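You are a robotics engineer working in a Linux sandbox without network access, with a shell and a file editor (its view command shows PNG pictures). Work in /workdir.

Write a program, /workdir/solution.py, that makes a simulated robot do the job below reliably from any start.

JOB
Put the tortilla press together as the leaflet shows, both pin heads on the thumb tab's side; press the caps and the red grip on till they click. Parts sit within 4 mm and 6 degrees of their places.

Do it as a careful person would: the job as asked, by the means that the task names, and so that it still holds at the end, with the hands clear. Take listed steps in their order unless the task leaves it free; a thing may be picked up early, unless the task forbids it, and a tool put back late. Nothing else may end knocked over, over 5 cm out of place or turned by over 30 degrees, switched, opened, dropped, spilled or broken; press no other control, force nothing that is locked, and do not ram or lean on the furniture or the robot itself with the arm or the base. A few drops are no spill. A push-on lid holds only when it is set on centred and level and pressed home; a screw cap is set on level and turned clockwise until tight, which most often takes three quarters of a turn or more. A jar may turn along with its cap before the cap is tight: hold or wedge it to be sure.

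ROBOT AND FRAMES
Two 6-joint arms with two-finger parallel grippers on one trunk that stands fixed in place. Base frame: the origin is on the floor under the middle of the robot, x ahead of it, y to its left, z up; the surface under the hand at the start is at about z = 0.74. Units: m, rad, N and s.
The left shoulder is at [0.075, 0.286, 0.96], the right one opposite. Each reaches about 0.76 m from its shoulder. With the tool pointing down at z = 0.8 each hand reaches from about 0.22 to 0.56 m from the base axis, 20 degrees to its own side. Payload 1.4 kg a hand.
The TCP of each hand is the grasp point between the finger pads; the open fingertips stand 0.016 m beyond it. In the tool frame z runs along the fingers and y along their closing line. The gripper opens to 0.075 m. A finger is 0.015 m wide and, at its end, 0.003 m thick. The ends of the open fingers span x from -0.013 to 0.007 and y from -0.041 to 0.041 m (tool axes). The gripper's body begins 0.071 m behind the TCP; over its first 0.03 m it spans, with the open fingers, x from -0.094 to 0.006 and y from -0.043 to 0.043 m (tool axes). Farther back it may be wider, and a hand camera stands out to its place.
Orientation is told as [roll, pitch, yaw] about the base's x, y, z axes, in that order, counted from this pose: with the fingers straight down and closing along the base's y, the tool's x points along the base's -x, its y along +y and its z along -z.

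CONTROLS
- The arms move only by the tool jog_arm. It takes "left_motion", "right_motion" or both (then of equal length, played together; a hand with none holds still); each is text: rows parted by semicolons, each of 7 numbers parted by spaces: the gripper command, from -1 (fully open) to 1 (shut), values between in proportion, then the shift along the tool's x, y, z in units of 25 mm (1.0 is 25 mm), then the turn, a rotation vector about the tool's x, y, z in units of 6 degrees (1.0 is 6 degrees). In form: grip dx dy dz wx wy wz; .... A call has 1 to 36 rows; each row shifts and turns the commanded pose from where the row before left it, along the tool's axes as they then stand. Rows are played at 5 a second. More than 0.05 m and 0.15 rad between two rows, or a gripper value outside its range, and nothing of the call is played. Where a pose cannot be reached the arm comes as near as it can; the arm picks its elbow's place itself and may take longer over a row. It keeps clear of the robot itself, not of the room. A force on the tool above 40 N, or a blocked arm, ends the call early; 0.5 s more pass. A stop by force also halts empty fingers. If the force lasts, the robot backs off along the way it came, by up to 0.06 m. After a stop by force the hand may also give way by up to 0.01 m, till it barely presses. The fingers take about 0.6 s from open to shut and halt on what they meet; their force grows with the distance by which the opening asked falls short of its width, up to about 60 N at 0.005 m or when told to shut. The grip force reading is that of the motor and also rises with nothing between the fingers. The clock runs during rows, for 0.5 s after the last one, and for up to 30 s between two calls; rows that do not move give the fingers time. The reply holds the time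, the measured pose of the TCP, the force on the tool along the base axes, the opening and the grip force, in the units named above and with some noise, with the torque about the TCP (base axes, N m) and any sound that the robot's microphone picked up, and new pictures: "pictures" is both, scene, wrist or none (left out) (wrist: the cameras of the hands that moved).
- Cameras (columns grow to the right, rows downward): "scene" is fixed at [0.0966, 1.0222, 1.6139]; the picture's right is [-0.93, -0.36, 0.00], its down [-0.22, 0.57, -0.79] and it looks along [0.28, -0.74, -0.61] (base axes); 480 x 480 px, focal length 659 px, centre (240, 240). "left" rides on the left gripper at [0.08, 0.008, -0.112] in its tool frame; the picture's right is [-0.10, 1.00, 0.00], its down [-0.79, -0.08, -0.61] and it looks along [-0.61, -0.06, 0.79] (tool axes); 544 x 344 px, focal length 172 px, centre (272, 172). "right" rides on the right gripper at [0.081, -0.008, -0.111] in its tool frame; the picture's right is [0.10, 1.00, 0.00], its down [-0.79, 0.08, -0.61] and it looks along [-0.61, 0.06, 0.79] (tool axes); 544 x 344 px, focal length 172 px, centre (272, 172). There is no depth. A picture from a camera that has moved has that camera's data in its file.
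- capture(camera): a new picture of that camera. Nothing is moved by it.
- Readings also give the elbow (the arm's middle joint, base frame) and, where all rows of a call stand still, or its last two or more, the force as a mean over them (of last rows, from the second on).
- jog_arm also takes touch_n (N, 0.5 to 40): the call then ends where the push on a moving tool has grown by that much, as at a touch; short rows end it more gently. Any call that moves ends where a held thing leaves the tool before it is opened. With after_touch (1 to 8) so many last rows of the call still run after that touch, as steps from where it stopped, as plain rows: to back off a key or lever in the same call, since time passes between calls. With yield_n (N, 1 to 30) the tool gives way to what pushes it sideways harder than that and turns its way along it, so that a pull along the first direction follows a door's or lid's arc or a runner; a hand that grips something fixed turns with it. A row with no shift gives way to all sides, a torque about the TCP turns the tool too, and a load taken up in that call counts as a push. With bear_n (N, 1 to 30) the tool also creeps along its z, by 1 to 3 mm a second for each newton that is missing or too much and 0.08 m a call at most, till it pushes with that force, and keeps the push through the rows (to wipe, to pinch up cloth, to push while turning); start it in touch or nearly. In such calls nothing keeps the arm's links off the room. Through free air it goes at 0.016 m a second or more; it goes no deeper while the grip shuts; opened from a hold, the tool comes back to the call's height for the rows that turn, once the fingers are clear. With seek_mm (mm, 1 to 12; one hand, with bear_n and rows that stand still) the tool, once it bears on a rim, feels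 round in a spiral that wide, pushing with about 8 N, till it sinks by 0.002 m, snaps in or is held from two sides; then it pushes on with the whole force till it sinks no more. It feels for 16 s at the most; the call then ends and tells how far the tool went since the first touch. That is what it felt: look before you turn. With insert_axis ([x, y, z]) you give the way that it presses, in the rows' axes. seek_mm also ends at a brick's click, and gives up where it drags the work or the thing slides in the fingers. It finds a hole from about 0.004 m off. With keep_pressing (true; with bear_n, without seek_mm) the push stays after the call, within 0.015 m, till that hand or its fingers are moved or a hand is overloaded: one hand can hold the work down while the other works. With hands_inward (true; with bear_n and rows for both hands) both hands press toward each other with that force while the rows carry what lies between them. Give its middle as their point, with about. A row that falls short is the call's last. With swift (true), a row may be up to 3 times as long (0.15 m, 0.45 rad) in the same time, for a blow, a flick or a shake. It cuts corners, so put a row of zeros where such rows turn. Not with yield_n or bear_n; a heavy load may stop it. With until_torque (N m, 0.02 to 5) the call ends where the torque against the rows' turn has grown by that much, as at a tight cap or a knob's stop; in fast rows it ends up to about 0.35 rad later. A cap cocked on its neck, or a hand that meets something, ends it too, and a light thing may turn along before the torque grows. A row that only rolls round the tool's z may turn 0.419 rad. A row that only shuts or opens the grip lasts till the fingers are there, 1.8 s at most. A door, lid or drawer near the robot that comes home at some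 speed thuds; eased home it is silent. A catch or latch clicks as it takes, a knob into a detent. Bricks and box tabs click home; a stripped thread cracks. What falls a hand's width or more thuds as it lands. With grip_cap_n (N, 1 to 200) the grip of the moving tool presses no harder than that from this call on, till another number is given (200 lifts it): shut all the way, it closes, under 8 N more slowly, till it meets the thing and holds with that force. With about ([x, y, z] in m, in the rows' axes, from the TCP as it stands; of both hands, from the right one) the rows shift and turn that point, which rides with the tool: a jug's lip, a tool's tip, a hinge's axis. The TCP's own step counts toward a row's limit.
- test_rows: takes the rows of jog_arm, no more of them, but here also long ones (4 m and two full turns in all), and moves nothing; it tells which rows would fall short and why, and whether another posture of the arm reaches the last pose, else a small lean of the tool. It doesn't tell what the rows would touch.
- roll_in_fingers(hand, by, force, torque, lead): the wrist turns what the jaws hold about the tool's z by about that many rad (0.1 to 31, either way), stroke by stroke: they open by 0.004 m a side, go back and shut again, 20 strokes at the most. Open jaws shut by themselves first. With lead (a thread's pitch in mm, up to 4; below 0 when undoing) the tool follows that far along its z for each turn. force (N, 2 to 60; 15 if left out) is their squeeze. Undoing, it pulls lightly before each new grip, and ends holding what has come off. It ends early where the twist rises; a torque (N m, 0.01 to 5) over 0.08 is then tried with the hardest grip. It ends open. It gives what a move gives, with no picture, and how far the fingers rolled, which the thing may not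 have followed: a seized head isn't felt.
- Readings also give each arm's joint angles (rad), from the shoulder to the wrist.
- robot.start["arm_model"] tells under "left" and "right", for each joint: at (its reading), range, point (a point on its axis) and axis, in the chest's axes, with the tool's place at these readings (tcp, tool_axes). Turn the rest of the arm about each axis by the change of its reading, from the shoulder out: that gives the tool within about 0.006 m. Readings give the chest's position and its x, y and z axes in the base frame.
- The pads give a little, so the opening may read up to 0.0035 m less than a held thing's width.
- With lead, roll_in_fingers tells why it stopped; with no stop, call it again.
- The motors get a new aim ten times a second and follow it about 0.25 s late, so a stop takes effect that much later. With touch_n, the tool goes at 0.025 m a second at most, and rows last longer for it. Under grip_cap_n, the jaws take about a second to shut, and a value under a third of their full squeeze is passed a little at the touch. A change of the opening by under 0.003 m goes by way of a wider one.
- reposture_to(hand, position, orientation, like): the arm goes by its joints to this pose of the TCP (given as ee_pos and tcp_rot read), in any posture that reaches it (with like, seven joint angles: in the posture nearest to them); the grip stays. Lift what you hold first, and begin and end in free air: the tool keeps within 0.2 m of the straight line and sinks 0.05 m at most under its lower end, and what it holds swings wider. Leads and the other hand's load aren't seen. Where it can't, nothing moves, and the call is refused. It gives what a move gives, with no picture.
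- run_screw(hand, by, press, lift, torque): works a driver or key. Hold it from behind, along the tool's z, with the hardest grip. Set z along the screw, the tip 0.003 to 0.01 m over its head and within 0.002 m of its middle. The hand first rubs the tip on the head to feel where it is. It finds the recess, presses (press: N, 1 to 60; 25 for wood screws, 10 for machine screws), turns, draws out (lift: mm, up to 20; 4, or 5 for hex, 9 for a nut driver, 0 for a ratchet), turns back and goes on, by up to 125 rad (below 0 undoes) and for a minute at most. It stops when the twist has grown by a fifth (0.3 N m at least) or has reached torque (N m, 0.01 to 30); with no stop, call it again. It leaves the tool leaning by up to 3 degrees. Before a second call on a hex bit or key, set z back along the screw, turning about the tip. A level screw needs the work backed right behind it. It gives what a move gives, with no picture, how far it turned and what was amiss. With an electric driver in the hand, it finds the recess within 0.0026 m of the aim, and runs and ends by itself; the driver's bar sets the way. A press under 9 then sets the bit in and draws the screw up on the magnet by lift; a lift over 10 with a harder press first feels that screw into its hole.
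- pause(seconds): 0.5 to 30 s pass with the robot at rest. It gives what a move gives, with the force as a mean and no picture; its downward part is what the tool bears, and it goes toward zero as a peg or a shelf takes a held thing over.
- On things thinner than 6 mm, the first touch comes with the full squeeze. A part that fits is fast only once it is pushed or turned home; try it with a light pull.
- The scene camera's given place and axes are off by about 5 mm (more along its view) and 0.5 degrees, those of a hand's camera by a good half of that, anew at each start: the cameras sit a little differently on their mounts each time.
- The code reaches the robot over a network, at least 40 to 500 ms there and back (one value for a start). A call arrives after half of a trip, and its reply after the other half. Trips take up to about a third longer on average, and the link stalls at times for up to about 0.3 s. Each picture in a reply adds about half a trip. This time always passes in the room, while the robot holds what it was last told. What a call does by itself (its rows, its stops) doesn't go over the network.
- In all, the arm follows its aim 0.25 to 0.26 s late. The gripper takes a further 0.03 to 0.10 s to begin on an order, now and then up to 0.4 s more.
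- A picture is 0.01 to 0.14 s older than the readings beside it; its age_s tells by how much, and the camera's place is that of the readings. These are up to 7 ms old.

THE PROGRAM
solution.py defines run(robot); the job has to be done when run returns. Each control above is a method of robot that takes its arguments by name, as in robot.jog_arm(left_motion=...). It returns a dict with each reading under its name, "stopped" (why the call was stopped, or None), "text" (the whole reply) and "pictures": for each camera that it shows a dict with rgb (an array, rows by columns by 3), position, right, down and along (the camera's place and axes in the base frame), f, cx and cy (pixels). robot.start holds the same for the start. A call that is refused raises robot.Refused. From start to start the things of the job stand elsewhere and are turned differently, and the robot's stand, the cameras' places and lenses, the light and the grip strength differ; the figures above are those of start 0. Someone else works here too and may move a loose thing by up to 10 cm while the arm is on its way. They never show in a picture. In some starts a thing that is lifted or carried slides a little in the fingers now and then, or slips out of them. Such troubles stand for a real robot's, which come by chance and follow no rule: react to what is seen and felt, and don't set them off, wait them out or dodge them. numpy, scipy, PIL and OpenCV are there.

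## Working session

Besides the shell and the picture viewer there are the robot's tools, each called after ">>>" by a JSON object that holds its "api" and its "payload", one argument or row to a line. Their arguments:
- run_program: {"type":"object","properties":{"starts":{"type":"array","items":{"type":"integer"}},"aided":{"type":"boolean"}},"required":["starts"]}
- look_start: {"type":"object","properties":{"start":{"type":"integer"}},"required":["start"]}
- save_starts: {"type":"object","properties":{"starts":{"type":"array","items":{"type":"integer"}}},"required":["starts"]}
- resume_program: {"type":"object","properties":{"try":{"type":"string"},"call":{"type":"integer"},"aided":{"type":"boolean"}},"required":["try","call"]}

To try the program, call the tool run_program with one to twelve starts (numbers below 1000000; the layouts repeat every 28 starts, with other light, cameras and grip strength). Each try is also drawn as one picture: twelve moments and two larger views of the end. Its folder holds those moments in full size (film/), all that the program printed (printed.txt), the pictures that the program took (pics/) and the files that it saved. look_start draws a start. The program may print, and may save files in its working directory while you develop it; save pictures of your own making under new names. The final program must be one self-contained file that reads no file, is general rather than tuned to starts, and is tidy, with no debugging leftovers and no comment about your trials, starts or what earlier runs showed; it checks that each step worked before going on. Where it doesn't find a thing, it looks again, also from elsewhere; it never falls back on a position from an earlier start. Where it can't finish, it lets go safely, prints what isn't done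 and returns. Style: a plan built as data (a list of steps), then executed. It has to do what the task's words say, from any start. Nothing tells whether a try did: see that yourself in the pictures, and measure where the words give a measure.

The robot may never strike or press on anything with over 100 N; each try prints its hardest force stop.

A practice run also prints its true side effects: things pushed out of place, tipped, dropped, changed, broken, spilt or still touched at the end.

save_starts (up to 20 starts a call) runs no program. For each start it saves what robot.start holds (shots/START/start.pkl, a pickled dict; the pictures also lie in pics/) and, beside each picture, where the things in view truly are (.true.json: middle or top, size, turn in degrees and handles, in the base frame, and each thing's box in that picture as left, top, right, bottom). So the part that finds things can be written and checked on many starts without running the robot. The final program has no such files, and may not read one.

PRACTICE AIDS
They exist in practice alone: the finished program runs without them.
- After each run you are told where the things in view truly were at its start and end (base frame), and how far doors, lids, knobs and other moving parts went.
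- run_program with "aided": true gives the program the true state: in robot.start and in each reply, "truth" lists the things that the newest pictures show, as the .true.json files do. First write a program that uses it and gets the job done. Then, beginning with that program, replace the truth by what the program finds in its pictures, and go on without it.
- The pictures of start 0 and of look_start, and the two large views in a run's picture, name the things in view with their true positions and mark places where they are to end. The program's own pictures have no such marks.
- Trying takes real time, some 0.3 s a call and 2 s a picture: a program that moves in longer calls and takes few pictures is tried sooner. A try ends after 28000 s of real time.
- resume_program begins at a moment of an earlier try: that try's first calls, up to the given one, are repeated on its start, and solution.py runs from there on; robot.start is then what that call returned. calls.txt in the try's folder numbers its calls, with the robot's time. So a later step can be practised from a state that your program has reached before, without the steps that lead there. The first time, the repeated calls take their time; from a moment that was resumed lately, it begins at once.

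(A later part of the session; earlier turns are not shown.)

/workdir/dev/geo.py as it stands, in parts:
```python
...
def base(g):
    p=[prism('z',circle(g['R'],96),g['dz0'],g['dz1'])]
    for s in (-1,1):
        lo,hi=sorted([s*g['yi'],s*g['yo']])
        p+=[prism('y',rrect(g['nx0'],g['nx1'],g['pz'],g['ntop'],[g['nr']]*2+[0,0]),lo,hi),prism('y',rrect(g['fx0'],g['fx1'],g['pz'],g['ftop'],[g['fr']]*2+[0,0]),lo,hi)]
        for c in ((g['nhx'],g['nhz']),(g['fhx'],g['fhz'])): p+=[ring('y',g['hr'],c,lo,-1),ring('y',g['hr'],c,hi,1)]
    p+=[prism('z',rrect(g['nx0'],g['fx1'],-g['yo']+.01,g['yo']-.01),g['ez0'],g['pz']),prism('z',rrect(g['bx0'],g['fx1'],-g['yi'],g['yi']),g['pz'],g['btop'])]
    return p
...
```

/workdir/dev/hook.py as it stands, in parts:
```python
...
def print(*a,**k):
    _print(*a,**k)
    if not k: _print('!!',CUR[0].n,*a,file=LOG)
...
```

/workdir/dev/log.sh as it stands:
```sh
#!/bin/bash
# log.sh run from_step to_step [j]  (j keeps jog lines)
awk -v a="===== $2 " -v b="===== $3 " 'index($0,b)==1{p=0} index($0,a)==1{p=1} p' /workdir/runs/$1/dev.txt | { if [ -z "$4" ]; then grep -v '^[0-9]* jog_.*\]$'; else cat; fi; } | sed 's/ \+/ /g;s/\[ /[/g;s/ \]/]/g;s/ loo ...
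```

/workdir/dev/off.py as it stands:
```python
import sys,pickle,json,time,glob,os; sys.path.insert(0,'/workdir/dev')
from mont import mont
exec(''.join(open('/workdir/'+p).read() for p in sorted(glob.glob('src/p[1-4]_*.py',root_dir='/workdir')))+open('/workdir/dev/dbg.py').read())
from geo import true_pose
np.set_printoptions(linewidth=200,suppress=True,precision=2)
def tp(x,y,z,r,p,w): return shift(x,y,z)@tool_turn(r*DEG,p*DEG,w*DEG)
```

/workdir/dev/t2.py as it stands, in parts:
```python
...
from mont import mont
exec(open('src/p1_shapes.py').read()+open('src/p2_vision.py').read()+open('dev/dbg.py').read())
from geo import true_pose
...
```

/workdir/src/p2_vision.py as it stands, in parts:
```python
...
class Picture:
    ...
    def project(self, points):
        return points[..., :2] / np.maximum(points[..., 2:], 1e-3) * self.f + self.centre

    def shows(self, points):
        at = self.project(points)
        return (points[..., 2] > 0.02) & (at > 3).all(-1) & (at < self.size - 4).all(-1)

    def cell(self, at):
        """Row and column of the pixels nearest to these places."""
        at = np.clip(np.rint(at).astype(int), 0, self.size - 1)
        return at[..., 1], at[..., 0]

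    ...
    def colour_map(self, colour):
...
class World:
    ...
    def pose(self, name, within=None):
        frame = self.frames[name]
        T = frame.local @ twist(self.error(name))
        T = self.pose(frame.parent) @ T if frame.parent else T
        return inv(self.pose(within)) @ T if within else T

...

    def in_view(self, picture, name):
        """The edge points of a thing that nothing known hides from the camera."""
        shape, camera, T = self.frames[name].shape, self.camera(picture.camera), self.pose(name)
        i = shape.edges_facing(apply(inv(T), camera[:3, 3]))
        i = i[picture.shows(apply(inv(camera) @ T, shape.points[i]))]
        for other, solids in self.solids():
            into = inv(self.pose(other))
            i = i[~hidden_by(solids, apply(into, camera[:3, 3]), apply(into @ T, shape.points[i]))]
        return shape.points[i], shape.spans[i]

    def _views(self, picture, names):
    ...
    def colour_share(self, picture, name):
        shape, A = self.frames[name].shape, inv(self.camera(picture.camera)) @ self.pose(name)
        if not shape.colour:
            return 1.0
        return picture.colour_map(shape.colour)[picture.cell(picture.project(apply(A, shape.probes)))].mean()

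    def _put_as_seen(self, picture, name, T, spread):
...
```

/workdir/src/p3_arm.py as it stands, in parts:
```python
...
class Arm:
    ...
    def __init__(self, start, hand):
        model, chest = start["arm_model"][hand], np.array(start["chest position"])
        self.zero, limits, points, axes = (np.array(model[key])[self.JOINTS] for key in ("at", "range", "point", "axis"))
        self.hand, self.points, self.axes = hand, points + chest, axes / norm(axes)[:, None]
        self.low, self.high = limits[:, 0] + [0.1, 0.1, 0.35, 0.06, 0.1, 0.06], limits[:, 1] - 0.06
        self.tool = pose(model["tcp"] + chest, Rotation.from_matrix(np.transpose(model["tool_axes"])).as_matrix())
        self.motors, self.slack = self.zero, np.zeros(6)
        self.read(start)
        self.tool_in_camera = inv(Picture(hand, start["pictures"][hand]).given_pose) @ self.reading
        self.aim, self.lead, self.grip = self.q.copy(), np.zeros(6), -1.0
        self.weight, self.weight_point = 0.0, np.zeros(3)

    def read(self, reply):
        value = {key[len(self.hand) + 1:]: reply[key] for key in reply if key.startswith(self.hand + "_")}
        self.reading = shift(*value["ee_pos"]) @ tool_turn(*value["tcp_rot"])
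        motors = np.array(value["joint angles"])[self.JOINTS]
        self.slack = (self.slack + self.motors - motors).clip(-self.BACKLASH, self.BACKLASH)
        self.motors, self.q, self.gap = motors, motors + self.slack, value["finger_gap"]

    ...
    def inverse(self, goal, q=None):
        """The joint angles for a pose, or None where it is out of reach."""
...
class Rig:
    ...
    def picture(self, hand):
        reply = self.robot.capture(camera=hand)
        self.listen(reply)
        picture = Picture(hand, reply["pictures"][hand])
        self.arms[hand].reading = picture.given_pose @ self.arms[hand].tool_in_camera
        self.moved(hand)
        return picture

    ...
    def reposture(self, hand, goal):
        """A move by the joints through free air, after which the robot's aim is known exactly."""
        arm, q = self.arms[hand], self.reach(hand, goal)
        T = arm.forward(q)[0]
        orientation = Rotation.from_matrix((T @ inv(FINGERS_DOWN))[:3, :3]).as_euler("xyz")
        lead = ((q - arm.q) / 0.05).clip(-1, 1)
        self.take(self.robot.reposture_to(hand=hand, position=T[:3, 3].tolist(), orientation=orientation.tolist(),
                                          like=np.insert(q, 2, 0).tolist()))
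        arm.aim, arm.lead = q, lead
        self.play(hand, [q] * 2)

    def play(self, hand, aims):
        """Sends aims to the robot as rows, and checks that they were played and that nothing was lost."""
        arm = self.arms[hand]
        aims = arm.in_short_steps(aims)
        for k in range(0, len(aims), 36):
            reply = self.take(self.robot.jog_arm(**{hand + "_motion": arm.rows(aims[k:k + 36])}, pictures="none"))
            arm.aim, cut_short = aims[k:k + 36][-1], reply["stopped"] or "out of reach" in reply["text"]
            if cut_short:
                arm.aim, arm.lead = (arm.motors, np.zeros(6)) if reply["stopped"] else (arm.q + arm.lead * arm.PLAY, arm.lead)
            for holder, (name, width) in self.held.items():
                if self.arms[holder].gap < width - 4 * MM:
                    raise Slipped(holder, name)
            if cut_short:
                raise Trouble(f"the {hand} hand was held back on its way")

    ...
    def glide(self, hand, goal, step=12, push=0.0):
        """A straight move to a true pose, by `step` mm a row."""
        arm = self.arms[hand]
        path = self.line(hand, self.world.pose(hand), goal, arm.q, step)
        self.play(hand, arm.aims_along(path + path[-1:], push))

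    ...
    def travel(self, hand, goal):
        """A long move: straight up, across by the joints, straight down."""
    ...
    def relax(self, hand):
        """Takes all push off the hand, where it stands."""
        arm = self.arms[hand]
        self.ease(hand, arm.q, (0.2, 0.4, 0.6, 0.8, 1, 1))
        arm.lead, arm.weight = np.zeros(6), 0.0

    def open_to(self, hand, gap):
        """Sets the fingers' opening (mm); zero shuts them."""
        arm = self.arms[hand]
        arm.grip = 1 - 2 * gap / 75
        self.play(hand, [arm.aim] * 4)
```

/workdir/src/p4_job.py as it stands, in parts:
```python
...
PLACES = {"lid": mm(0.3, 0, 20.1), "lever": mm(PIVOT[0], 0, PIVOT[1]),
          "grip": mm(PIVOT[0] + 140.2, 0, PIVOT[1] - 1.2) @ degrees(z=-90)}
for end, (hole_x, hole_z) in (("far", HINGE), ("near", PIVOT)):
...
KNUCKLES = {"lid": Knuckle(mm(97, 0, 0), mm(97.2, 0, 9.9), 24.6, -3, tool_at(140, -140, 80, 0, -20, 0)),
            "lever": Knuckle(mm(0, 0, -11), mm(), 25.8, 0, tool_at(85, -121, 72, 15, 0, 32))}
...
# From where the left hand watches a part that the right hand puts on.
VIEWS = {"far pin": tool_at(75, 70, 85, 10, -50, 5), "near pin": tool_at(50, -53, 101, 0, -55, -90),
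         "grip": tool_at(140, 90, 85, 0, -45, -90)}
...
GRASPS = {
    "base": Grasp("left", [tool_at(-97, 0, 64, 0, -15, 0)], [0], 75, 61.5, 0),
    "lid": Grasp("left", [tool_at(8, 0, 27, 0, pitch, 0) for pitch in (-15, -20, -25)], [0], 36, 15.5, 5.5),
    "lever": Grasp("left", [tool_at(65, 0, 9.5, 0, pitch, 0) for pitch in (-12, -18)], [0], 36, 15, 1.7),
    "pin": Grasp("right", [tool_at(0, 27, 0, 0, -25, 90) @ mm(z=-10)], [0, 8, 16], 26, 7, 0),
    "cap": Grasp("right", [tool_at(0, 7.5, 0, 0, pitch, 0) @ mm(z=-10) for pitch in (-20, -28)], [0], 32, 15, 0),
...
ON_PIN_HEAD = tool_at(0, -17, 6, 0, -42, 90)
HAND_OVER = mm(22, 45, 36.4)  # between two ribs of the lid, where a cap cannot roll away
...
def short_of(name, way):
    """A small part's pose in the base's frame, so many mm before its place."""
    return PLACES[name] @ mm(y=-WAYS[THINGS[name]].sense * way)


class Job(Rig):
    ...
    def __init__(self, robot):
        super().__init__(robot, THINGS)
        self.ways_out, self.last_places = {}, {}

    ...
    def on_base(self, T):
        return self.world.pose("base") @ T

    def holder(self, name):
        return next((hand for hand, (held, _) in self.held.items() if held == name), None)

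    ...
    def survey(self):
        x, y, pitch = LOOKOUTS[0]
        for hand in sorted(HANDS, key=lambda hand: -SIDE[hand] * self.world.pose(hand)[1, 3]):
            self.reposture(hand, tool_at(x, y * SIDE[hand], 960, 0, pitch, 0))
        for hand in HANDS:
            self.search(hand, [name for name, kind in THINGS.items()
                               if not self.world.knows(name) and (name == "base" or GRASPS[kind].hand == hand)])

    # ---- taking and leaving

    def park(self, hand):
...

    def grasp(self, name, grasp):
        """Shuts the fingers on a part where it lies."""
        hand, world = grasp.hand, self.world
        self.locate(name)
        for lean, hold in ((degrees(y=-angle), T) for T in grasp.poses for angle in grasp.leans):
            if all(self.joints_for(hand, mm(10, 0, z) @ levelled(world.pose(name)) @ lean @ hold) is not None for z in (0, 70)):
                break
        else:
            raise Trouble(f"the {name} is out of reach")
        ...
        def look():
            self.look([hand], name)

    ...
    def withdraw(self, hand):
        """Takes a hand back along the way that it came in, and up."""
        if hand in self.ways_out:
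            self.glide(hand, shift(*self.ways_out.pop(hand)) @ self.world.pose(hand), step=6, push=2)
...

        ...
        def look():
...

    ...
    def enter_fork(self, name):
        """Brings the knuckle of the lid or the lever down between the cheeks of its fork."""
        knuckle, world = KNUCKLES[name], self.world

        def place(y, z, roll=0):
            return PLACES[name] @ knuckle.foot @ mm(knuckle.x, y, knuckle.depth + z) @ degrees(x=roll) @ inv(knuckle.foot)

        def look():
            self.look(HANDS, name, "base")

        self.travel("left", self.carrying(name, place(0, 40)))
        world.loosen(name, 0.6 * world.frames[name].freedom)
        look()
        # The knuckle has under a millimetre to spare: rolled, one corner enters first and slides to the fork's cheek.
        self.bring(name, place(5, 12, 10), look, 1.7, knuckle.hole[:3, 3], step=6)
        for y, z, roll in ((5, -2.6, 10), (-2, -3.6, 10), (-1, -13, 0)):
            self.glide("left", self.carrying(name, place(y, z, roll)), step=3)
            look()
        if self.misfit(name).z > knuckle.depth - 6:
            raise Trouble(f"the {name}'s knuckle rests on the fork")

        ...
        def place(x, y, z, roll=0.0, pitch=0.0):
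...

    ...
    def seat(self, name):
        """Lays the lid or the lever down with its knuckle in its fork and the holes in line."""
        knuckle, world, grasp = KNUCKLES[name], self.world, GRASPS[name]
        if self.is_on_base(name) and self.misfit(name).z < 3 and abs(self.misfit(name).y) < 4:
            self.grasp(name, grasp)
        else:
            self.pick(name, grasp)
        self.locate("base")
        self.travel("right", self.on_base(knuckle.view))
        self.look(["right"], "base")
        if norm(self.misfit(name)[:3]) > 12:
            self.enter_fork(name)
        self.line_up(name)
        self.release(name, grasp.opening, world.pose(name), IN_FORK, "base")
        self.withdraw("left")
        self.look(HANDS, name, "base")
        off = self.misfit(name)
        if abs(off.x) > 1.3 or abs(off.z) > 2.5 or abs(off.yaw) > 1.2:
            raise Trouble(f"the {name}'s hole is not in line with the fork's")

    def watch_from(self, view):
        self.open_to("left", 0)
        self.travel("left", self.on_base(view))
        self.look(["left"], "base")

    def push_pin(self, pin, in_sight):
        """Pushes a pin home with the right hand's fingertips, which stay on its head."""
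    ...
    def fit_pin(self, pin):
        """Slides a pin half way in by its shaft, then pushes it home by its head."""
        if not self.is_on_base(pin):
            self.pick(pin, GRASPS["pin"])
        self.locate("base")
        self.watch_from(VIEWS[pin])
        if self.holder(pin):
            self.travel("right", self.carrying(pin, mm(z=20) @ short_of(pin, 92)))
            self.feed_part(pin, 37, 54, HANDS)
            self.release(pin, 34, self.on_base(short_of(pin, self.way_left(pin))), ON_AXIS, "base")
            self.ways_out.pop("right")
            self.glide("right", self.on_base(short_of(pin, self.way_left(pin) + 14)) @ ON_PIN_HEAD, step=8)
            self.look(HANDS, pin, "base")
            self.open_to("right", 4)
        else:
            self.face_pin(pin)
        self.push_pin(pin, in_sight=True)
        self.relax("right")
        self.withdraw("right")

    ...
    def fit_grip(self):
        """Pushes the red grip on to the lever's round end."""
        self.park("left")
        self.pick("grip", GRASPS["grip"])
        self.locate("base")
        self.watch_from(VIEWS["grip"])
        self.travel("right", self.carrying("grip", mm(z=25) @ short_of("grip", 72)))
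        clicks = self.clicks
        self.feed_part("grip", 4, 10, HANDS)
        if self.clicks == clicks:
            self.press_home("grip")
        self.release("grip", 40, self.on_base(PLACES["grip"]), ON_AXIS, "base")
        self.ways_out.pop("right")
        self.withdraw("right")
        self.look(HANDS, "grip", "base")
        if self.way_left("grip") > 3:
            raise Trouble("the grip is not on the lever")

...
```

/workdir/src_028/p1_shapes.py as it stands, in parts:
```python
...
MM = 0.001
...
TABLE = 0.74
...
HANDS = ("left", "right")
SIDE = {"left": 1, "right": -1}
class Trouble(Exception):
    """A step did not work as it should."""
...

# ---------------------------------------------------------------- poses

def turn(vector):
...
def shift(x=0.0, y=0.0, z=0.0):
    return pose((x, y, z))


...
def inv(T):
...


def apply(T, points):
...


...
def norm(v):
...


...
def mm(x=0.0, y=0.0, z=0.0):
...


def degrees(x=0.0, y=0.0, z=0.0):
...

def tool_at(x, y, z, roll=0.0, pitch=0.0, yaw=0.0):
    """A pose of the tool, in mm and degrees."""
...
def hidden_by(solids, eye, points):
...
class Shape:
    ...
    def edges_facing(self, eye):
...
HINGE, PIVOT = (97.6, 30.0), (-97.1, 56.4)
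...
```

```bash
cd /workdir && python3 - <<'E'
def sub(p,*pairs):
    s=open(p).read()
    for a,b in pairs:
        assert s.count(a)==1,(p,a,s.count(a));s=s.replace(a,b)
    open(p,'w').write(s)
open('dev/sub.py','w').write('''def sub(p,*pairs):
    p='/workdir/'+p;s=open(p).read()
    for a,b in pairs:
        assert s.count(a)==1,(p,a,s.count(a));s=s.replace(a,b)
    open(p,'w').write(s)
''')
sub('src/p2_vision.py',
('''    def in_view(self, picture, name):
        """The edge points of a thing that nothing known hides from the camera."""
        shape, camera, T = self.frames[name].shape, self.camera(picture.camera), self.pose(name)
        i = shape.edges_facing(apply(inv(T), camera[:3, 3]))
        i = i[picture.shows(apply(inv(camera) @ T, shape.points[i]))]
        for other, solids in self.solids():
            into = inv(self.pose(other))
            i = i[~hidden_by(solids, apply(into, camera[:3, 3]), apply(into @ T, shape.points[i]))]
        return shape.points[i], shape.spans[i]
''','''    def unhidden(self, picture, name, points, inner=False):
        """Which of a thing's points nothing known hides from the camera; the thing itself does not hide inner ones."""
        camera, T = self.camera(picture.camera), self.pose(name)
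        i = np.flatnonzero(picture.shows(apply(inv(camera) @ T, points)))
        for other, solids in self.solids():
            if not (inner and other == name):
                into = inv(self.pose(other))
                i = i[~hidden_by(solids, apply(into, camera[:3, 3]), apply(into @ T, points[i]))]
        return i

    def in_view(self, picture, name):
        """The edge points of a thing that the camera sees, and their spans."""
        shape = self.frames[name].shape
        i = shape.edges_facing(apply(inv(self.pose(name)), self.camera(picture.camera)[:3, 3]))
        i = i[self.unhidden(picture, name, shape.points[i])]
        return shape.points[i], shape.spans[i]
'''),
('''        shape, A = self.frames[name].shape, inv(self.camera(picture.camera)) @ self.pose(name)
        if not shape.colour:
            return 1.0
        return picture.colour_map(shape.colour)[picture.cell(picture.project(apply(A, shape.probes)))].mean()
''','''        """The share of what is in view of a thing that has its colour."""
        shape, A = self.frames[name].shape, inv(self.camera(picture.camera)) @ self.pose(name)
        probes = shape.probes[self.unhidden(picture, name, shape.probes, inner=True)] if shape.colour else []
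        if len(probes) == 0:
            return 1.0
        return picture.colour_map(shape.colour)[picture.cell(picture.project(apply(A, probes)))].mean()
'''))
sub('src/p1_shapes.py',('''# ---------------------------------------------------------------- poses
''','''class Crowded(Trouble):
    def __init__(self, hand):
        super().__init__(f"the other arm is in the {hand} arm's way")
        self.hand = hand


# ---------------------------------------------------------------- poses
'''))
sub('src/p3_arm.py',
('''            if cut_short:
                raise Trouble(f"the {hand} hand was held back on its way")
''','''            if "meet the other arm" in reply["text"]:
                raise Crowded(hand)
            if cut_short:
                raise Trouble(f"the {hand} hand was held back on its way")
'''),
('''                arm.aim, arm.lead = (arm.motors, np.zeros(6)) if reply["stopped"] else (arm.q + arm.lead * arm.PLAY, arm.lead)
''','''                arm.aim, arm.lead = (arm.motors, np.zeros(6)) if reply["stopped"] else (arm.q + arm.lead * arm.PLAY, arm.lead)
                arm.aim_known = False
'''),
("        arm.aim, arm.lead = q, lead\n","        arm.aim, arm.lead, arm.aim_known = q, lead, True\n"),
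("        self.aim, self.lead, self.grip = self.q.copy(), np.zeros(6), -1.0\n","        self.aim, self.aim_known, self.lead, self.grip = self.q.copy(), False, np.zeros(6), -1.0\n"))
sub('src/p4_job.py',
('''"grip": mm(PIVOT[0] + 140.2, 0, PIVOT[1] - 1.2) @ degrees(z=-90)}''','''"grip": mm(PIVOT[0] + 140.2, 0, PIVOT[1] - 1.2) @ degrees(z=-90) @ degrees(y=20)}'''),
("tool_at(75, 70, 85, 10, -50, 5)","tool_at(72, 68, 85, 2, -50, 0)"),
("place(5, 12, 10)","place(-5, 12, -10)"),
("((5, -2.6, 10), (-2, -3.6, 10), (-1, -13, 0))","((-5, -2.6, -10), (2, -3.6, -10), (1, -13, 0))"),
("self.ways_out, self.last_places = {}, {}","self.ways_out, self.last_places, self.berth = {}, {}, 0"),
('''        self.travel("right", self.on_base(knuckle.view))
        self.look(["right"], "base")
''','''        self.watch_from("right", knuckle.view)
'''),
('''    def watch_from(self, view):
        self.open_to("left", 0)
        self.travel("left", self.on_base(view))
        self.look(["left"], "base")

''',''),
('''    def grasp(self, name, grasp):''','''    def watch_from(self, hand, view):
        """Brings a hand that has nothing else to do to where its camera sees the work on the base."""
        self.open_to(hand, 0)
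        self.travel(hand, self.on_base(mm(y=SIDE[hand] * self.berth) @ view))
        self.look([hand], "base")

    def grasp(self, name, grasp):'''),
("self.watch_from(VIEWS[pin])",'self.watch_from("left", VIEWS[pin])'),
('self.watch_from(VIEWS["grip"])','self.watch_from("left", VIEWS["grip"])'),
('''        for hand in HANDS:
            if hand in self.ways_out:
                self.relax(hand)
            if self.holder("base") != hand:
                self.withdraw(hand)
''','''        if isinstance(trouble, Crowded):
            hand, self.berth = other(trouble.hand), self.berth + 12
            self.glide(hand, mm(y=30 * SIDE[hand]) @ self.world.pose(hand))
        for hand in HANDS:
            if hand in self.ways_out:
                self.relax(hand)
            if self.holder("base") != hand:
                self.withdraw(hand)
                if not self.arms[hand].aim_known:
                    self.reposture(hand, self.world.pose(hand))
'''))
E
python3 dev/build.py && python3 dev/lint.py
```

```text
unused depth_in
1559 lines; longest 135
```

>>> {"api": "run_program", "payload": {
  "starts": [7,10,11]
}}

```text
start 7: the program ran to its end; ended at 967 s after 677 calls; force stops 0; side effects: none; picture: runs/033_start7/film.png
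truly, at the start (base frame, m): press base middle [0.499, 0.025, 0.775], turned -86.0 degrees; press lid middle [0.526, 0.339, 0.769], turned -86.0 degrees; press lever middle [0.526, 0.216, 0.767], turned -86.0 degrees; brass pin middle [0.45, -0.209, 0.757], turned -180.0 degrees; brass pin middle [0.505, -0.209, 0.757], turned -180.0 degrees; lever grip middle [0.612, -0.205, 0.759], turned -180.0 degrees; pin cap middle [0.559, -0.162, 0.757], turned 180.0 degrees; pin cap middle [0.559, -0.222, 0.757], turned 180.0 degrees; lid board middle [0.52, 0.301, 0.748], turned -86.0 degrees; pin board middle [0.525, -0.205, 0.746], turned -90.0 degrees
truly, at the end (base frame, m): press base middle [0.361, 0.006, 0.775], turned -89.0 degrees; press lid middle [0.375, 0.004, 0.773], turned -88.0 degrees; press lever middle [0.355, 0.007, 0.797], turned -88.0 degrees; brass pin middle [0.458, 0.008, 0.77], turned -179.0 degrees; brass pin middle [0.264, 0.003, 0.796], turned 1.0 degrees; lever grip middle [0.438, 0.009, 0.795], turned -88.0 degrees; pin cap middle [0.263, 0.044, 0.796], turned -179.0 degrees; pin cap middle [0.457, 0.049, 0.77], turned 1.0 degrees; lid board middle [0.52, 0.301, 0.748], turned -86.0 degrees; pin board middle [0.525, -0.204, 0.746], turned -90.0 degrees
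0 7 calls 21s (cpu 8, fits 0); 1 21 calls 67s (cpu 9, fits 1); 2 53 calls 190s (cpu 16, fits 6); 3 101 calls 381s (cpu 30, fits 16); 4 130 calls 611s (cpu 41, fits 24); 5 48 calls 696s (cpu 48, fits 29); 6 112 calls 903s (cpu 67, fits 44); 7 118 calls 1087s (cpu 77, fits 52); 8 80 calls 1211s (cpu 90, fits 62); 9 7 calls 1218s (cpu 91, fits 62);

start 10: the program ran to its end; ended at 1078 s after 787 calls; force stops 0; side effects: none; picture: runs/033_start10/film.png
truly, at the start (base frame, m): press base middle [0.517, 0.026, 0.775], turned -92.0 degrees; press lid middle [0.533, 0.342, 0.769], turned -86.0 degrees; press lever middle [0.532, 0.219, 0.767], turned -86.0 degrees; brass pin middle [0.443, -0.216, 0.757], turned -176.0 degrees; brass pin middle [0.498, -0.213, 0.757], turned -176.0 degrees; lever grip middle [0.605, -0.202, 0.759], turned -177.0 degrees; pin cap middle [0.55, -0.162, 0.757], turned -177.0 degrees; pin cap middle [0.553, -0.222, 0.757], turned -177.0 degrees; lid board middle [0.526, 0.304, 0.748], turned -86.0 degrees
truly, at the end (base frame, m): press base middle [0.357, 0.019, 0.775], turned -83.0 degrees; press lid middle [0.371, 0.017, 0.773], turned -83.0 degrees; press lever middle [0.351, 0.019, 0.797], turned -83.0 degrees; brass pin middle [0.261, 0.006, 0.796], turned -172.0 degrees; brass pin middle [0.453, 0.03, 0.77], turned -173.0 degrees; lever grip middle [0.434, 0.03, 0.795], turned -83.0 degrees; pin cap middle [0.255, 0.047, 0.796], turned 8.0 degrees; pin cap middle [0.448, 0.071, 0.77], turned -173.0 degrees; lid board middle [0.526, 0.304, 0.748], turned -86.0 degrees; pin board middle [0.519, -0.207, 0.746], turned -87.0 degrees
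0 7 calls 21s (cpu 8, fits 0); 1 21 calls 67s (cpu 9, fits 1); 2 80 calls 254s (cpu 20, fits 9); 3 124 calls 455s (cpu 36, fits 21); press the far cap on: the far cap does not show where it was
press the far cap on: the far cap does not click
4 177 calls 821s (cpu 50, fits 30); 5 62 calls 931s (cpu 59, fits 37); 6 105 calls 1074s (cpu 77, fits 52); 7 113 calls 1238s (cpu 88, fits 60); 8 91 calls 1359s (cpu 102, fits 71); 9 7 calls 1365s (cpu 102, fits 71);

start 11: the program ran to its end; ended at 294 s after 231 calls; force stops 0; side effects: press cap1 is still touched; picture: runs/033_start11/film.png
truly, at the start (base frame, m): press base middle [0.535, 0.124, 0.775], turned -99.0 degrees; press lid middle [0.536, 0.43, 0.769], turned -92.0 degrees; press lever middle [0.522, 0.308, 0.767], turned -92.0 degrees; brass pin middle [0.45, -0.109, 0.757], turned -180.0 degrees; brass pin middle [0.505, -0.109, 0.757], turned -180.0 degrees; lever grip middle [0.612, -0.105, 0.759], turned -180.0 degrees; pin cap middle [0.559, -0.062, 0.757], turned 180.0 degrees; pin cap middle [0.559, -0.122, 0.757], turned 180.0 degrees; lid board middle [0.526, 0.393, 0.748], turned -92.0 degrees; pin board middle [0.525, -0.105, 0.746], turned -90.0 degrees
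truly, at the end (base frame, m): press base middle [0.365, 0.09, 0.775], turned -88.0 degrees; press lid middle [0.379, 0.088, 0.773], turned -88.0 degrees; press lever middle [0.522, 0.308, 0.767], turned -92.0 degrees; brass pin middle [0.462, 0.093, 0.77], turned 2.0 degrees; brass pin middle [0.505, -0.109, 0.757], turned 180.0 degrees; lever grip middle [0.615, -0.105, 0.759], turned 0.0 degrees; pin cap middle [0.56, -0.062, 0.757], turned 177.0 degrees; pin cap middle [0.557, -0.123, 0.87], turned 3.0 degrees; pin board middle [0.526, -0.105, 0.746], turned -90.0 degrees; lid board middle [0.526, 0.393, 0.748], turned -92.0 degrees; blue napkin middle [0.771, -0.397, 0.756], its own corners [[0.82, -0.381, 0.741], [0.792, -0.309, 0.757], [0.704, -0.471, 0.743], [0.81, -0.478, 0.742]], 29% lying open; tortilla press leaflet middle [0.803, 0.166, 0.873], turned -92.0 degrees
0 7 calls 20s (cpu 8, fits 0); 1 24 calls 71s (cpu 9, fits 1); 2 64 calls 209s (cpu 17, fits 6); 3 117 calls 403s (cpu 34, fits 20); press the far cap on: the right hand does not reach there
press the far cap on: the right hand does not reach there
press the far cap on: the right hand does not reach there
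Not done 4
```

```bash
cd /workdir; cp -r src src_033; dev/log.sh 033_start10 4 5 | cut -c1-175| grep -v "^> steer\|^< steer"; dev/log.sh 033_start7 8 9 | cut -c1-200 | grep -v "^> steer\|^< steer"
```

```text
===== 4 press the far cap on
> hand_over far cap
> park left
234 repo l p[309.9 431.9 935.4] gap 0.0 F[-1.5, -1.0, 0.6]
> grasp far cap
 238 r1.9/0.2 far cap 0.90 [555.1 -226.8 756.9] [0 0 2.2] x1
 240 r1.0/0.5 far cap 0.91 [555 -226.8 756.9] [0 0 2.6] x1
 242 r1.6/0.4 far cap 0.90 [555 -226.8 756.9] [-0.1 0 1.6] x1
 trim 1 calls 2.5 -> 1.3 [-6.5, -1.8, 1.7]
 244 r0.5/0.1 far cap 0.90 [555 -226.9 756.9] [-0.1 0 1.9] x1
 247 r0.0/0.0 far cap 0.80 H[-0.7 -7.7 9.8] [-180 -20.2 180] x2
 249 r0.0/0.0 far cap 0.83 H[-0.2 -7.7 9.5] [-180 -20.2 180] x1
 251 r4.6/0.2 far cap 0.91 H[-0.5 -7.7 9.5] [-180 -20.2 180] | B 0.72 357.9 6.4 2.2 x2
 253 r1.3/0.4 far cap 0.91 ~[-70.9 13.7 18.4] [-0.3 0.3 -0.4] H[-0.9 -7.7 9.8] [-180 -20.2 180] | B 0.60 355.8 7.4 2.4 x3
 trim 5 calls 4.8 -> 2.2 [-2.5, -3.0, -0.2]
 259 r1.1/0.3 far cap 0.90 ~[-76.2 15.6 19.6] [0.1 -0.4 0.3] H[-0.9 -7.8 9.8] [-180 -20.2 180] | B 0.59 355.7 7.4 2.4 x1
 261 r0.5/0.2 far cap 0.93 ~[-74.6 14.2 8.2] [0 -0.4 -0.1] H[-0.9 -7.8 9.8] [-180 -20.2 180] | B 0.56 355.7 7.4 2.4 x1
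> release far cap 32
> withdraw right
 265 r2.3/0.6 far cap 0.95 ~[-78.5 13.7 6.4] [0 0 -0.2] | B 0.80 358.1 7.8 2.4 x1
> park right
267 repo r p[296.1 -430.8 931.5] gap 32.3 F[-1.2, 0.1, 1.1]
> grasp far cap
 271 l3.4/0.1 far cap 0.98 ~[-78.7 13 6.4] [0 0 0.2] x1
 273 l1.8/0.3 far cap 0.98 ~[-78.9 12.7 6.4] [0 0 0.1] x1
 275 l1.3/0.2 far cap 0.97 ~[-78.8 12.6 6.4] [0 0 -0.1] x1
 trim 3 calls 2.0 -> 1.7 [0.4, 2.9, 9.9]
 279 l0.4/0.1 far cap 0.99 ~[-78.8 12.5 6.4] [0 0 -0.1] x1
 282 l0.0/0.0 far cap - ~[-83 10.1 4.5] [-0.6 0.6 -0.8] H[-9 0 21.7] [-146.8 0 90] x1
!! 282 press the far cap on: the far cap does not show where it was
> recover
> withdraw left
> withdraw right
 286 l3.9/0.8 far cap 0.94 ~[-0.6 36.2 23.8] [0.1 -0.2 0.4] H[-11.4 -0.1 20.3] [-147.5 0 90] | B 0.76 357.9 7.7 2.5 x1
 289 r2.0/0.6 far pin 0.85 ~[-0.1 -0.3 0] [0 0 0.1] | B 0.84 358.1 7.8 2.6 x1
 291 r2.2/0.2 base 0.88 [358.2 7.9 740.2] [0.1 0 2.6] x1
> push_pin far pin
 294 l0.7/0.1 r0.6/0.1 base 0.77/0.87 [358.2 7.9 740.2] [0.1 0 2.6] x1
 trim 7 calls 1.9 -> 2.0 [0.5, -0.2, -1.5]
 303 l0.2/0.1 r0.5/0.1 base 0.77/0.88 [358.2 7.9 740.2] [0.1 0 2.6] x1
 trim 1 calls 2.3 -> 1.1 [-1.4, -1.2, -2.4]
 306 l0.1/0.0 r0.2/0.1 base 0.77/0.88 [358.2 7.9 740.2] [0.1 0 2.6] x1
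> feed right inf -0.5
 309 l0.1/0.0 r0.5/0.1 base 0.76/0.88 [358.2 7.9 740.2] [0.1 0 2.6] x1
 310 l0.0/0.0 far cap 0.95 ~[-1.7 38.4 21.1] [0.8 0.1 0.6] H[-11.6 -0.1 20.5] [-146.9 0 90] | B 0.75 358.2 7.8 2.6 x1
 312 l0.7/0.1 far cap 0.98 ~[2.1 23 4] [-0.1 -0.5 0.2] H[-11.6 -0.2 20.5] [-146.8 0 90] | B 0.83 358.2 7.8 2.6 x1
 trim 3 calls 4.6 -> 1.0 [3.2, -1.7, -0.6]
 316 l0.9/0.2 far cap 0.95 ~[-1.2 23.1 -0.5] [0 -0.1 -0.3] H[-11.6 -0.2 20.5] [-146.6 0 90] | B 0.83 358.2 7.9 2.6 x1
> feed left 13.5 4
 319 l0.5/0.0 far cap 0.95 ~[-0.9 21 -1.4] [0.3 0.2 0] H[-11.7 -0.3 20.6] [-146.4 0 90] | B 0.82 358.2 7.8 2.6 x1
 322 l0.4/0.1 far cap 0.99 ~[0 14.3 1.1] [-0.3 0 0] H[-11.7 -0.3 20.6] [-146.3 0 90] | B 0.81 358.2 7.8 2.6 x1
 325 l0.8/0.1 far cap 0.88 ~[-2.9 10.2 -2.1] [0 0.3 -0.1] H[-11.7 -0.3 20.6] [-146.4 0 90] | B 0.81 358.2 7.8 2.6 x1
 328 l0.9/0.2 far cap 0.93 ~[-3.2 8.4 -2.2] [0.3 0.5 0.3] H[-11.6 -0.3 20.5] [-146.5 0 90] | B 0.80 358.2 7.8 2.6 x1
 331 l0.6/0.2 far cap 0.98 ~[-2.9 6.9 -1.3] [0.5 0.6 0] H[-11.6 -0.3 20.5] [-146.5 0 90] | B 0.81 358.2 7.8 2.6 x1
 334 l0.4/0.0 far cap 0.96 ~[-2.6 7.1 -1.6] [0.3 0.4 0.1] H[-11.6 -0.3 20.4] [-146.7 0 90] | B 0.79 358.2 7.8 2.6 x1
 336 l0.6/0.1 far cap 0.98 ~[-2.8 5.9 -1.7] [0.3 0.4 0] H[-11.6 -0.3 20.4] [-146.7 0 90] | B 0.81 358.2 7.8 2.5 x1
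> press_home far cap
!! 352 press the far cap on: the far cap does not click
> recover
> withdraw left
> withdraw right
 360 l1.5/0.1 far cap 0.99 ~[5.8 18.6 24] [0.5 0.2 -6.4] H[-11.6 -0.3 20.7] [-146.1 0 90] | B 0.77 358.1 17.2 9 x2
 363 r0.9/0.1 far pin 0.82 ~[-0.1 0.7 0.1] [0 0 0] | B 0.83 358.1 17 9 x1
 365 r1.1/0.0 base 0.86 [358.2 17 740.2] [0.1 0 9] x1
> push_pin far pin
 trim 4 calls 5.3 -> 1.2 [-2.1, -0.1, -1.5]
 371 l0.6/0.1 r0.4/0.1 base 0.79/0.87 [358.2 17 740.2] [0.1 0 9] x1
> feed right inf -0.5
 374 l0.1/0.0 r0.4/0.1 base 0.78/0.87 [358.2 17 740.2] [0.1 0 9.1] x1
 375 l0.0/0.0 far cap 0.99 ~[4.8 18.9 21.7] [0.8 0.5 -6.4] H[-11.6 -0.3 20.8] [-145.8 0 90] | B 0.78 358.2 17 9 x1
 377 l0.8/0.2 far cap 0.97 ~[0.3 22.6 -1.2] [-0.2 -0.1 -0.2] H[-11.6 -0.3 20.8] [-145.5 0 90] | B 0.83 358.2 17.2 9.1 x1
> feed left 13.5 4
 380 l0.1/0.1 far cap 0.96 ~[-0.2 22.1 -1.6] [0.3 0.1 0.2] H[-11.6 -0.4 20.8] [-145.3 0 90] | B 0.81 358.2 17.2 9 x1
 383 l0.3/0.1 far cap 0.89 ~[-0.7 19.4 -0.5] [-0.4 0 -0.1] H[-11.6 -0.4 20.7] [-145.3 0 90] | B 0.81 358.2 17.2 9 x1
 386 l0.4/0.1 far cap 0.99 ~[-1.7 13.8 1] [-0.2 0.1 -0.1] H[-11.5 -0.4 20.7] [-145.3 0 90] | B 0.80 358.2 17.2 9 x1
 389 l0.5/0.2 far cap 0.99 ~[-0.9 6.6 -1.3] [0.2 0.2 -0.1] H[-11.6 -0.4 20.7] [-145.3 0 90] | B 0.79 358.2 17.1 9 x1
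 391 l0.2/0.0 far cap 0.99 ~[-0.8 4.1 -0.3] [0 -0.1 -0.3] H[-11.5 -0.4 20.7] [-145.3 0 90] | B 0.79 358.2 17.2 9 x1
> press_home far cap
399 jog_ l p[447.7 69.7 784.6] gap 16.8 F[-4.1, 4.6, -1.5] heard: snap
> release far cap 36 base
> withdraw left
> withdraw right
 408 l2.3/0.4 far cap 0.91 ~[0 1.5 -0.1] [0 0 0] | B 0.74 358.2 17.3 9.2 x2
== saved 5 call 409
===== 8 press the red grip on
> park left
592 repo l p[312.9 436.6 933.2] gap 35.7 F[2.7, 0.1, 2.2]
> grasp grip
 596 r3.2/0.2 grip 0.93 [602.3 -238.7 758.4] [-0.1 0 0.3] x1
 598 r1.2/0.1 grip 0.90 [602.3 -238.6 758.4] [-0.1 0 0.3] x1
 600 r0.5/0.1 grip 0.92 [602.3 -238.6 758.4] [-0.1 0 0.3] x1
 trim 2 calls 1.8 -> 1.3 [-10.6, -1.7, 2.9]
 603 r0.4/0.1 grip 0.92 [602.3 -238.6 758.4] [-0.1 0 0.3] x1
 606 r0.0/0.0 grip 0.87 H[8.2 0.3 7] [159.5 0 -90] x1
 608 r0.0/0.0 grip 0.92 H[8.6 0.2 6.6] [159.5 0 -90] x1
 611 l1.0/0.1 base 0.74 [352.2 6 739.9] [0.1 0 1.7] x1
 614 l0.4/0.3 r2.0/0.7 grip 0.92/0.91 ~[-8.3 74.5 28.4] [0.7 -0.3 0.3] H[9 0.2 5.6] [159.4 0 -90] | B 0.75/0.80 352.1 6.1 1.8 x2
 617 l0.4/0.1 r1.7/0.6 grip 0.84/0.84 ~[0.3 65 1.6] [-0.1 0.5 0.1] H[9.3 0.2 5] [159.2 0 -90] | B 0.76/0.85 352.1 6.1 1.7 x1
 trim 2 calls 1.9 -> 1.2 [-0.6, -1.7, -1.3]
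 621 l0.5/0.1 r0.9/0.2 grip 0.88/0.83 ~[0.1 62.9 -1.6] [-0.5 0.3 -0.1] H[9.5 0.2 4.7] [159.1 0 -90] | B 0.75/0.84 352.1 6.1 1.7 x1
> feed right 54.2 4
 625 l0.3/0.0 r0.2/0.2 grip 0.89/0.85 ~[2.7 60 -1.9] [-0.3 -0.3 -0.2] H[9.6 0.2 4.4] [159 0 -90] | B 0.76/0.89 352.1 6.1 1.8 x1
 629 l0.4/0.1 r0.8/0.3 grip 0.76/0.87 ~[1.8 57.9 -1.1] [-0.4 0.1 -0.2] H[9.6 0.2 4.5] [158.8 0 -90] | B 0.77/0.89 352 6.2 1.8 x2
 633 l0.3/0.1 r0.6/0.2 grip 0.75/0.84 ~[1.4 55.8 -0.3] [0.7 0 0] H[9.7 0.2 4.4] [158.8 0 -90] | B 0.78/0.89 352 6.2 1.8 x1
 637 l0.2/0.1 r0.5/0.4 grip 0.68/0.90 ~[-1.3 42.5 -0.7] [-1 0.1 -0.1] H[9.7 0.2 4.4] [158.6 0 -90] | B 0.77/0.88 352 6.2 1.8 x2
 641 l0.2/0.0 r2.0/0.8 grip 0.85/0.89 ~[-0.7 30.1 0.3] [0.9 0.5 0.2] H[9.6 0.2 4.7] [158.8 0 -90] | B 0.77/0.82 352.2 6.2 1.8 x1
 645 l0.1/0.0 r0.5/0.3 grip 0.91/0.92 ~[-0.4 24.4 0.3] [0.9 0.4 0.2] H[9.4 0.1 4.9] [158.8 0 -90] | B 0.78/0.76 352.2 6.1 1.8 x2
 649 l0.2/0.0 r0.3/0.2 grip 0.92/0.90 ~[-0.5 18.1 0.2] [0.5 0.2 0.2] H[9.3 0.1 5.1] [158.8 0 -90] | B 0.78/0.75 352.1 6.1 1.7 x1
 653 l0.3/0.0 r0.5/0.0 grip 0.93/0.91 ~[-0.3 12.6 0.2] [0.7 0.4 0] H[9.3 0.1 5.2] [158.9 0 -90] | B 0.75/0.78 352.1 6 1.7 x1
 657 l0.0/0.0 r0.2/0.1 grip 0.91/0.90 ~[-0.5 9.7 0.2] [0.7 0.1 0.2] H[9.1 0.1 5.3] [159 0 -90] | B 0.74/0.79 352.1 6.1 1.7 x1
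 660 l0.1/0.0 r0.5/0.2 grip 0.90/0.82 ~[-0.6 3.9 -0.1] [-0.1 0.4 0.1] H[9.1 0.1 5.4] [159 0 -90] | B 0.74/0.86 352.2 6.1 1.8 x1
> press_home grip
664 jog_ r p[405.2 14.8 809.4] gap 20.2 F[7.0, 0.1, 1.8] heard: snap
> release grip 40 base
> withdraw right
 669 l0.6/0.2 r0.9/0.5 grip 0.94/0.89 ~[-0.3 -0.6 0] [0.1 0 0.2] | B 0.77/0.79 352.2 6.1 1.8 x2
== saved 9 call 670
```

View /workdir/runs/033_start7/film.png

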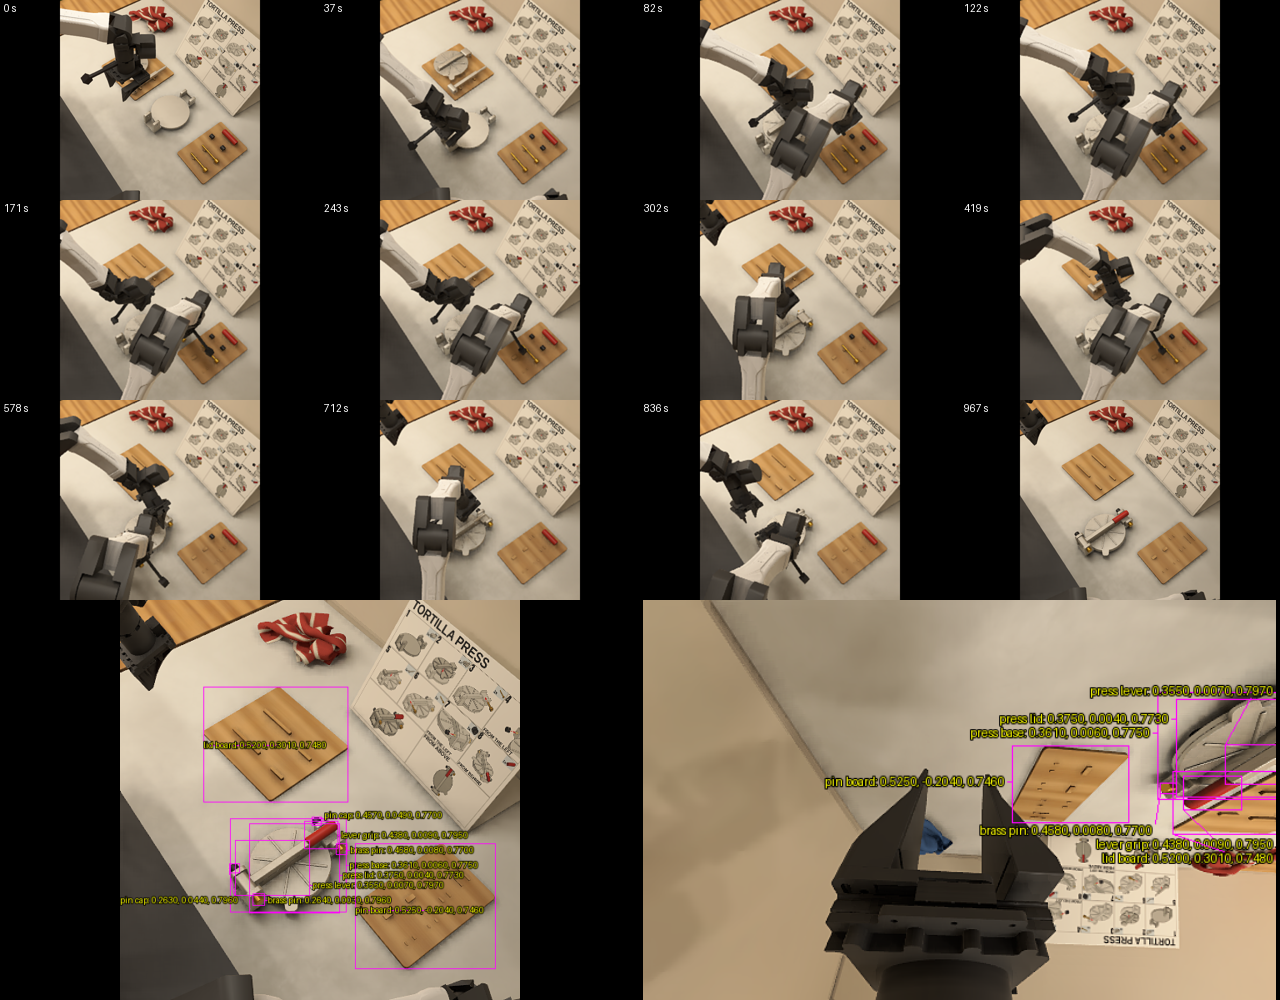

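```bash
cd /workdir && dev/log.sh 033_start11 4 5 | tail -12 | cut -c1-200; OMP_NUM_THREADS=1 python3 - <<'E'
exec(open('/workdir/dev/obs3.py').read().split("if __name__")[0])
def mg(h,T,x,y,yaw=0):
    q=A[h].inverse(shift(x,y,TABLE)@degrees(z=yaw)@T)
    return -1 if q is None else round(float(np.minimum(q-A[h].low,A[h].high-q).min()),2)
def slack(h,T,x,y,yaw=0):
    "mm of room outward from the shoulder"
    B=shift(x,y,TABLE)@degrees(z=yaw)@T;d=B[:3,3]-[.075,.286*SIDE[h],0];d[2]=0;d/=norm(d);r=-60
    for s in range(-60,101,5):
        if A[h].inverse(shift(*d*s*MM)@B) is not None: r=s
    return r
H=GRASPS['cap'].poses[0]
for n,P in {'22,45':mm(22,45,36.4),'-22,45':mm(-22,45,36.4),'22,45 roll10':mm(22,45,36.4)@degrees(x=10),'22,35':mm(18,35,36.4)}.items():
    print(n,[[slack('right',mm(z=z)@P@H,.365,y) for z in (0,12,35,60)] for y in (.09,.05)])
poses={'lid view':('right',KNUCKLES['lid'].view),'lever view':('right',KNUCKLES['lever'].view),'far pin':('right',short_of('far pin',33)@GRASPS['pin'].poses[0]),'far pin up':('right',mm(z=20)@short_of('far pin',92)@GRASPS['pin'].poses[0]),'far head':('right',PLACES['far pin']@ON_PIN_HEAD),'far head up':('right',mm(0,-25,30)@PLACES['far pin']@ON_PIN_HEAD),
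'grip up':('right',mm(z=25)@short_of('grip',72)@GRASPS['grip'].poses[0]),
'lid':('left',mm(z=65)@PLACES['lid']@GRASPS['lid'].poses[0]),'far view':('left',VIEWS['far pin']),'near view':('left',VIEWS['near pin']),'grip view':('left',VIEWS['grip']),'far cap':('left',PLACES['far cap']@GRASPS["cap's sides"].poses[0]),'handover':('left',mm(10,0,70)@HAND_OVER@GRASPS["cap's sides"].poses[0])}
for n,(h,T) in poses.items(): print(n,[(slack(h,T,x,y),mg(h,T,x,y)) for x in (.33,.37) for y in ((.095,-.06) if h=='right' else (-.06,.095))])
E
```

```text
> withdraw left
> withdraw right
> hand_over far cap
> park left
!! 229 press the far cap on: the right hand does not reach there
> recover
> withdraw left
> withdraw right
> hand_over far cap
> park left
!! 231 press the far cap on: the right hand does not reach there
!! 231 Not done 4
22,45 [[5, 0, 0, -10], [35, 35, 30, 25]]
-22,45 [[25, 25, 20, 15], [60, 60, 55, 50]]
22,45 roll10 [[40, 40, 35, 30], [70, 70, 65, 60]]
22,35 [[15, 10, 10, 0], [45, 45, 40, 35]]
lid view [(75, 0.77), (100, 0.99), (40, 0.66), (100, 0.9)]
lever view [(35, 0.36), (90, 0.48), (0, 0.08), (50, 0.34)]
far pin [(70, 0.85), (100, 0.87), (35, 0.64), (100, 0.83)]
far pin up [(100, 0.86), (100, 0.71), (65, 0.73), (100, 0.69)]
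far head [(100, 0.85), (100, 0.73), (85, 0.83), (100, 0.73)]
far head up [(100, 0.83), (100, 0.7), (90, 0.81), (100, 0.68)]
grip up [(55, 0.82), (100, 1.13), (25, 0.52), (100, 1.04)]
lid [(70, 0.54), (100, 0.82), (45, 0.47), (100, 0.79)]
far view [(100, 0.81), (100, 0.48), (100, 0.86), (100, 0.62)]
near view [(100, 0.8), (100, 0.6), (100, 0.76), (100, 0.58)]
grip view [(100, 0.73), (100, 0.53), (65, 0.72), (80, 0.52)]
far cap [(100, 0.97), (100, 0.75), (70, 0.91), (100, 0.72)]
handover [(100, 0.98), (100, 0.76), (100, 0.88), (100, 0.73)]
```

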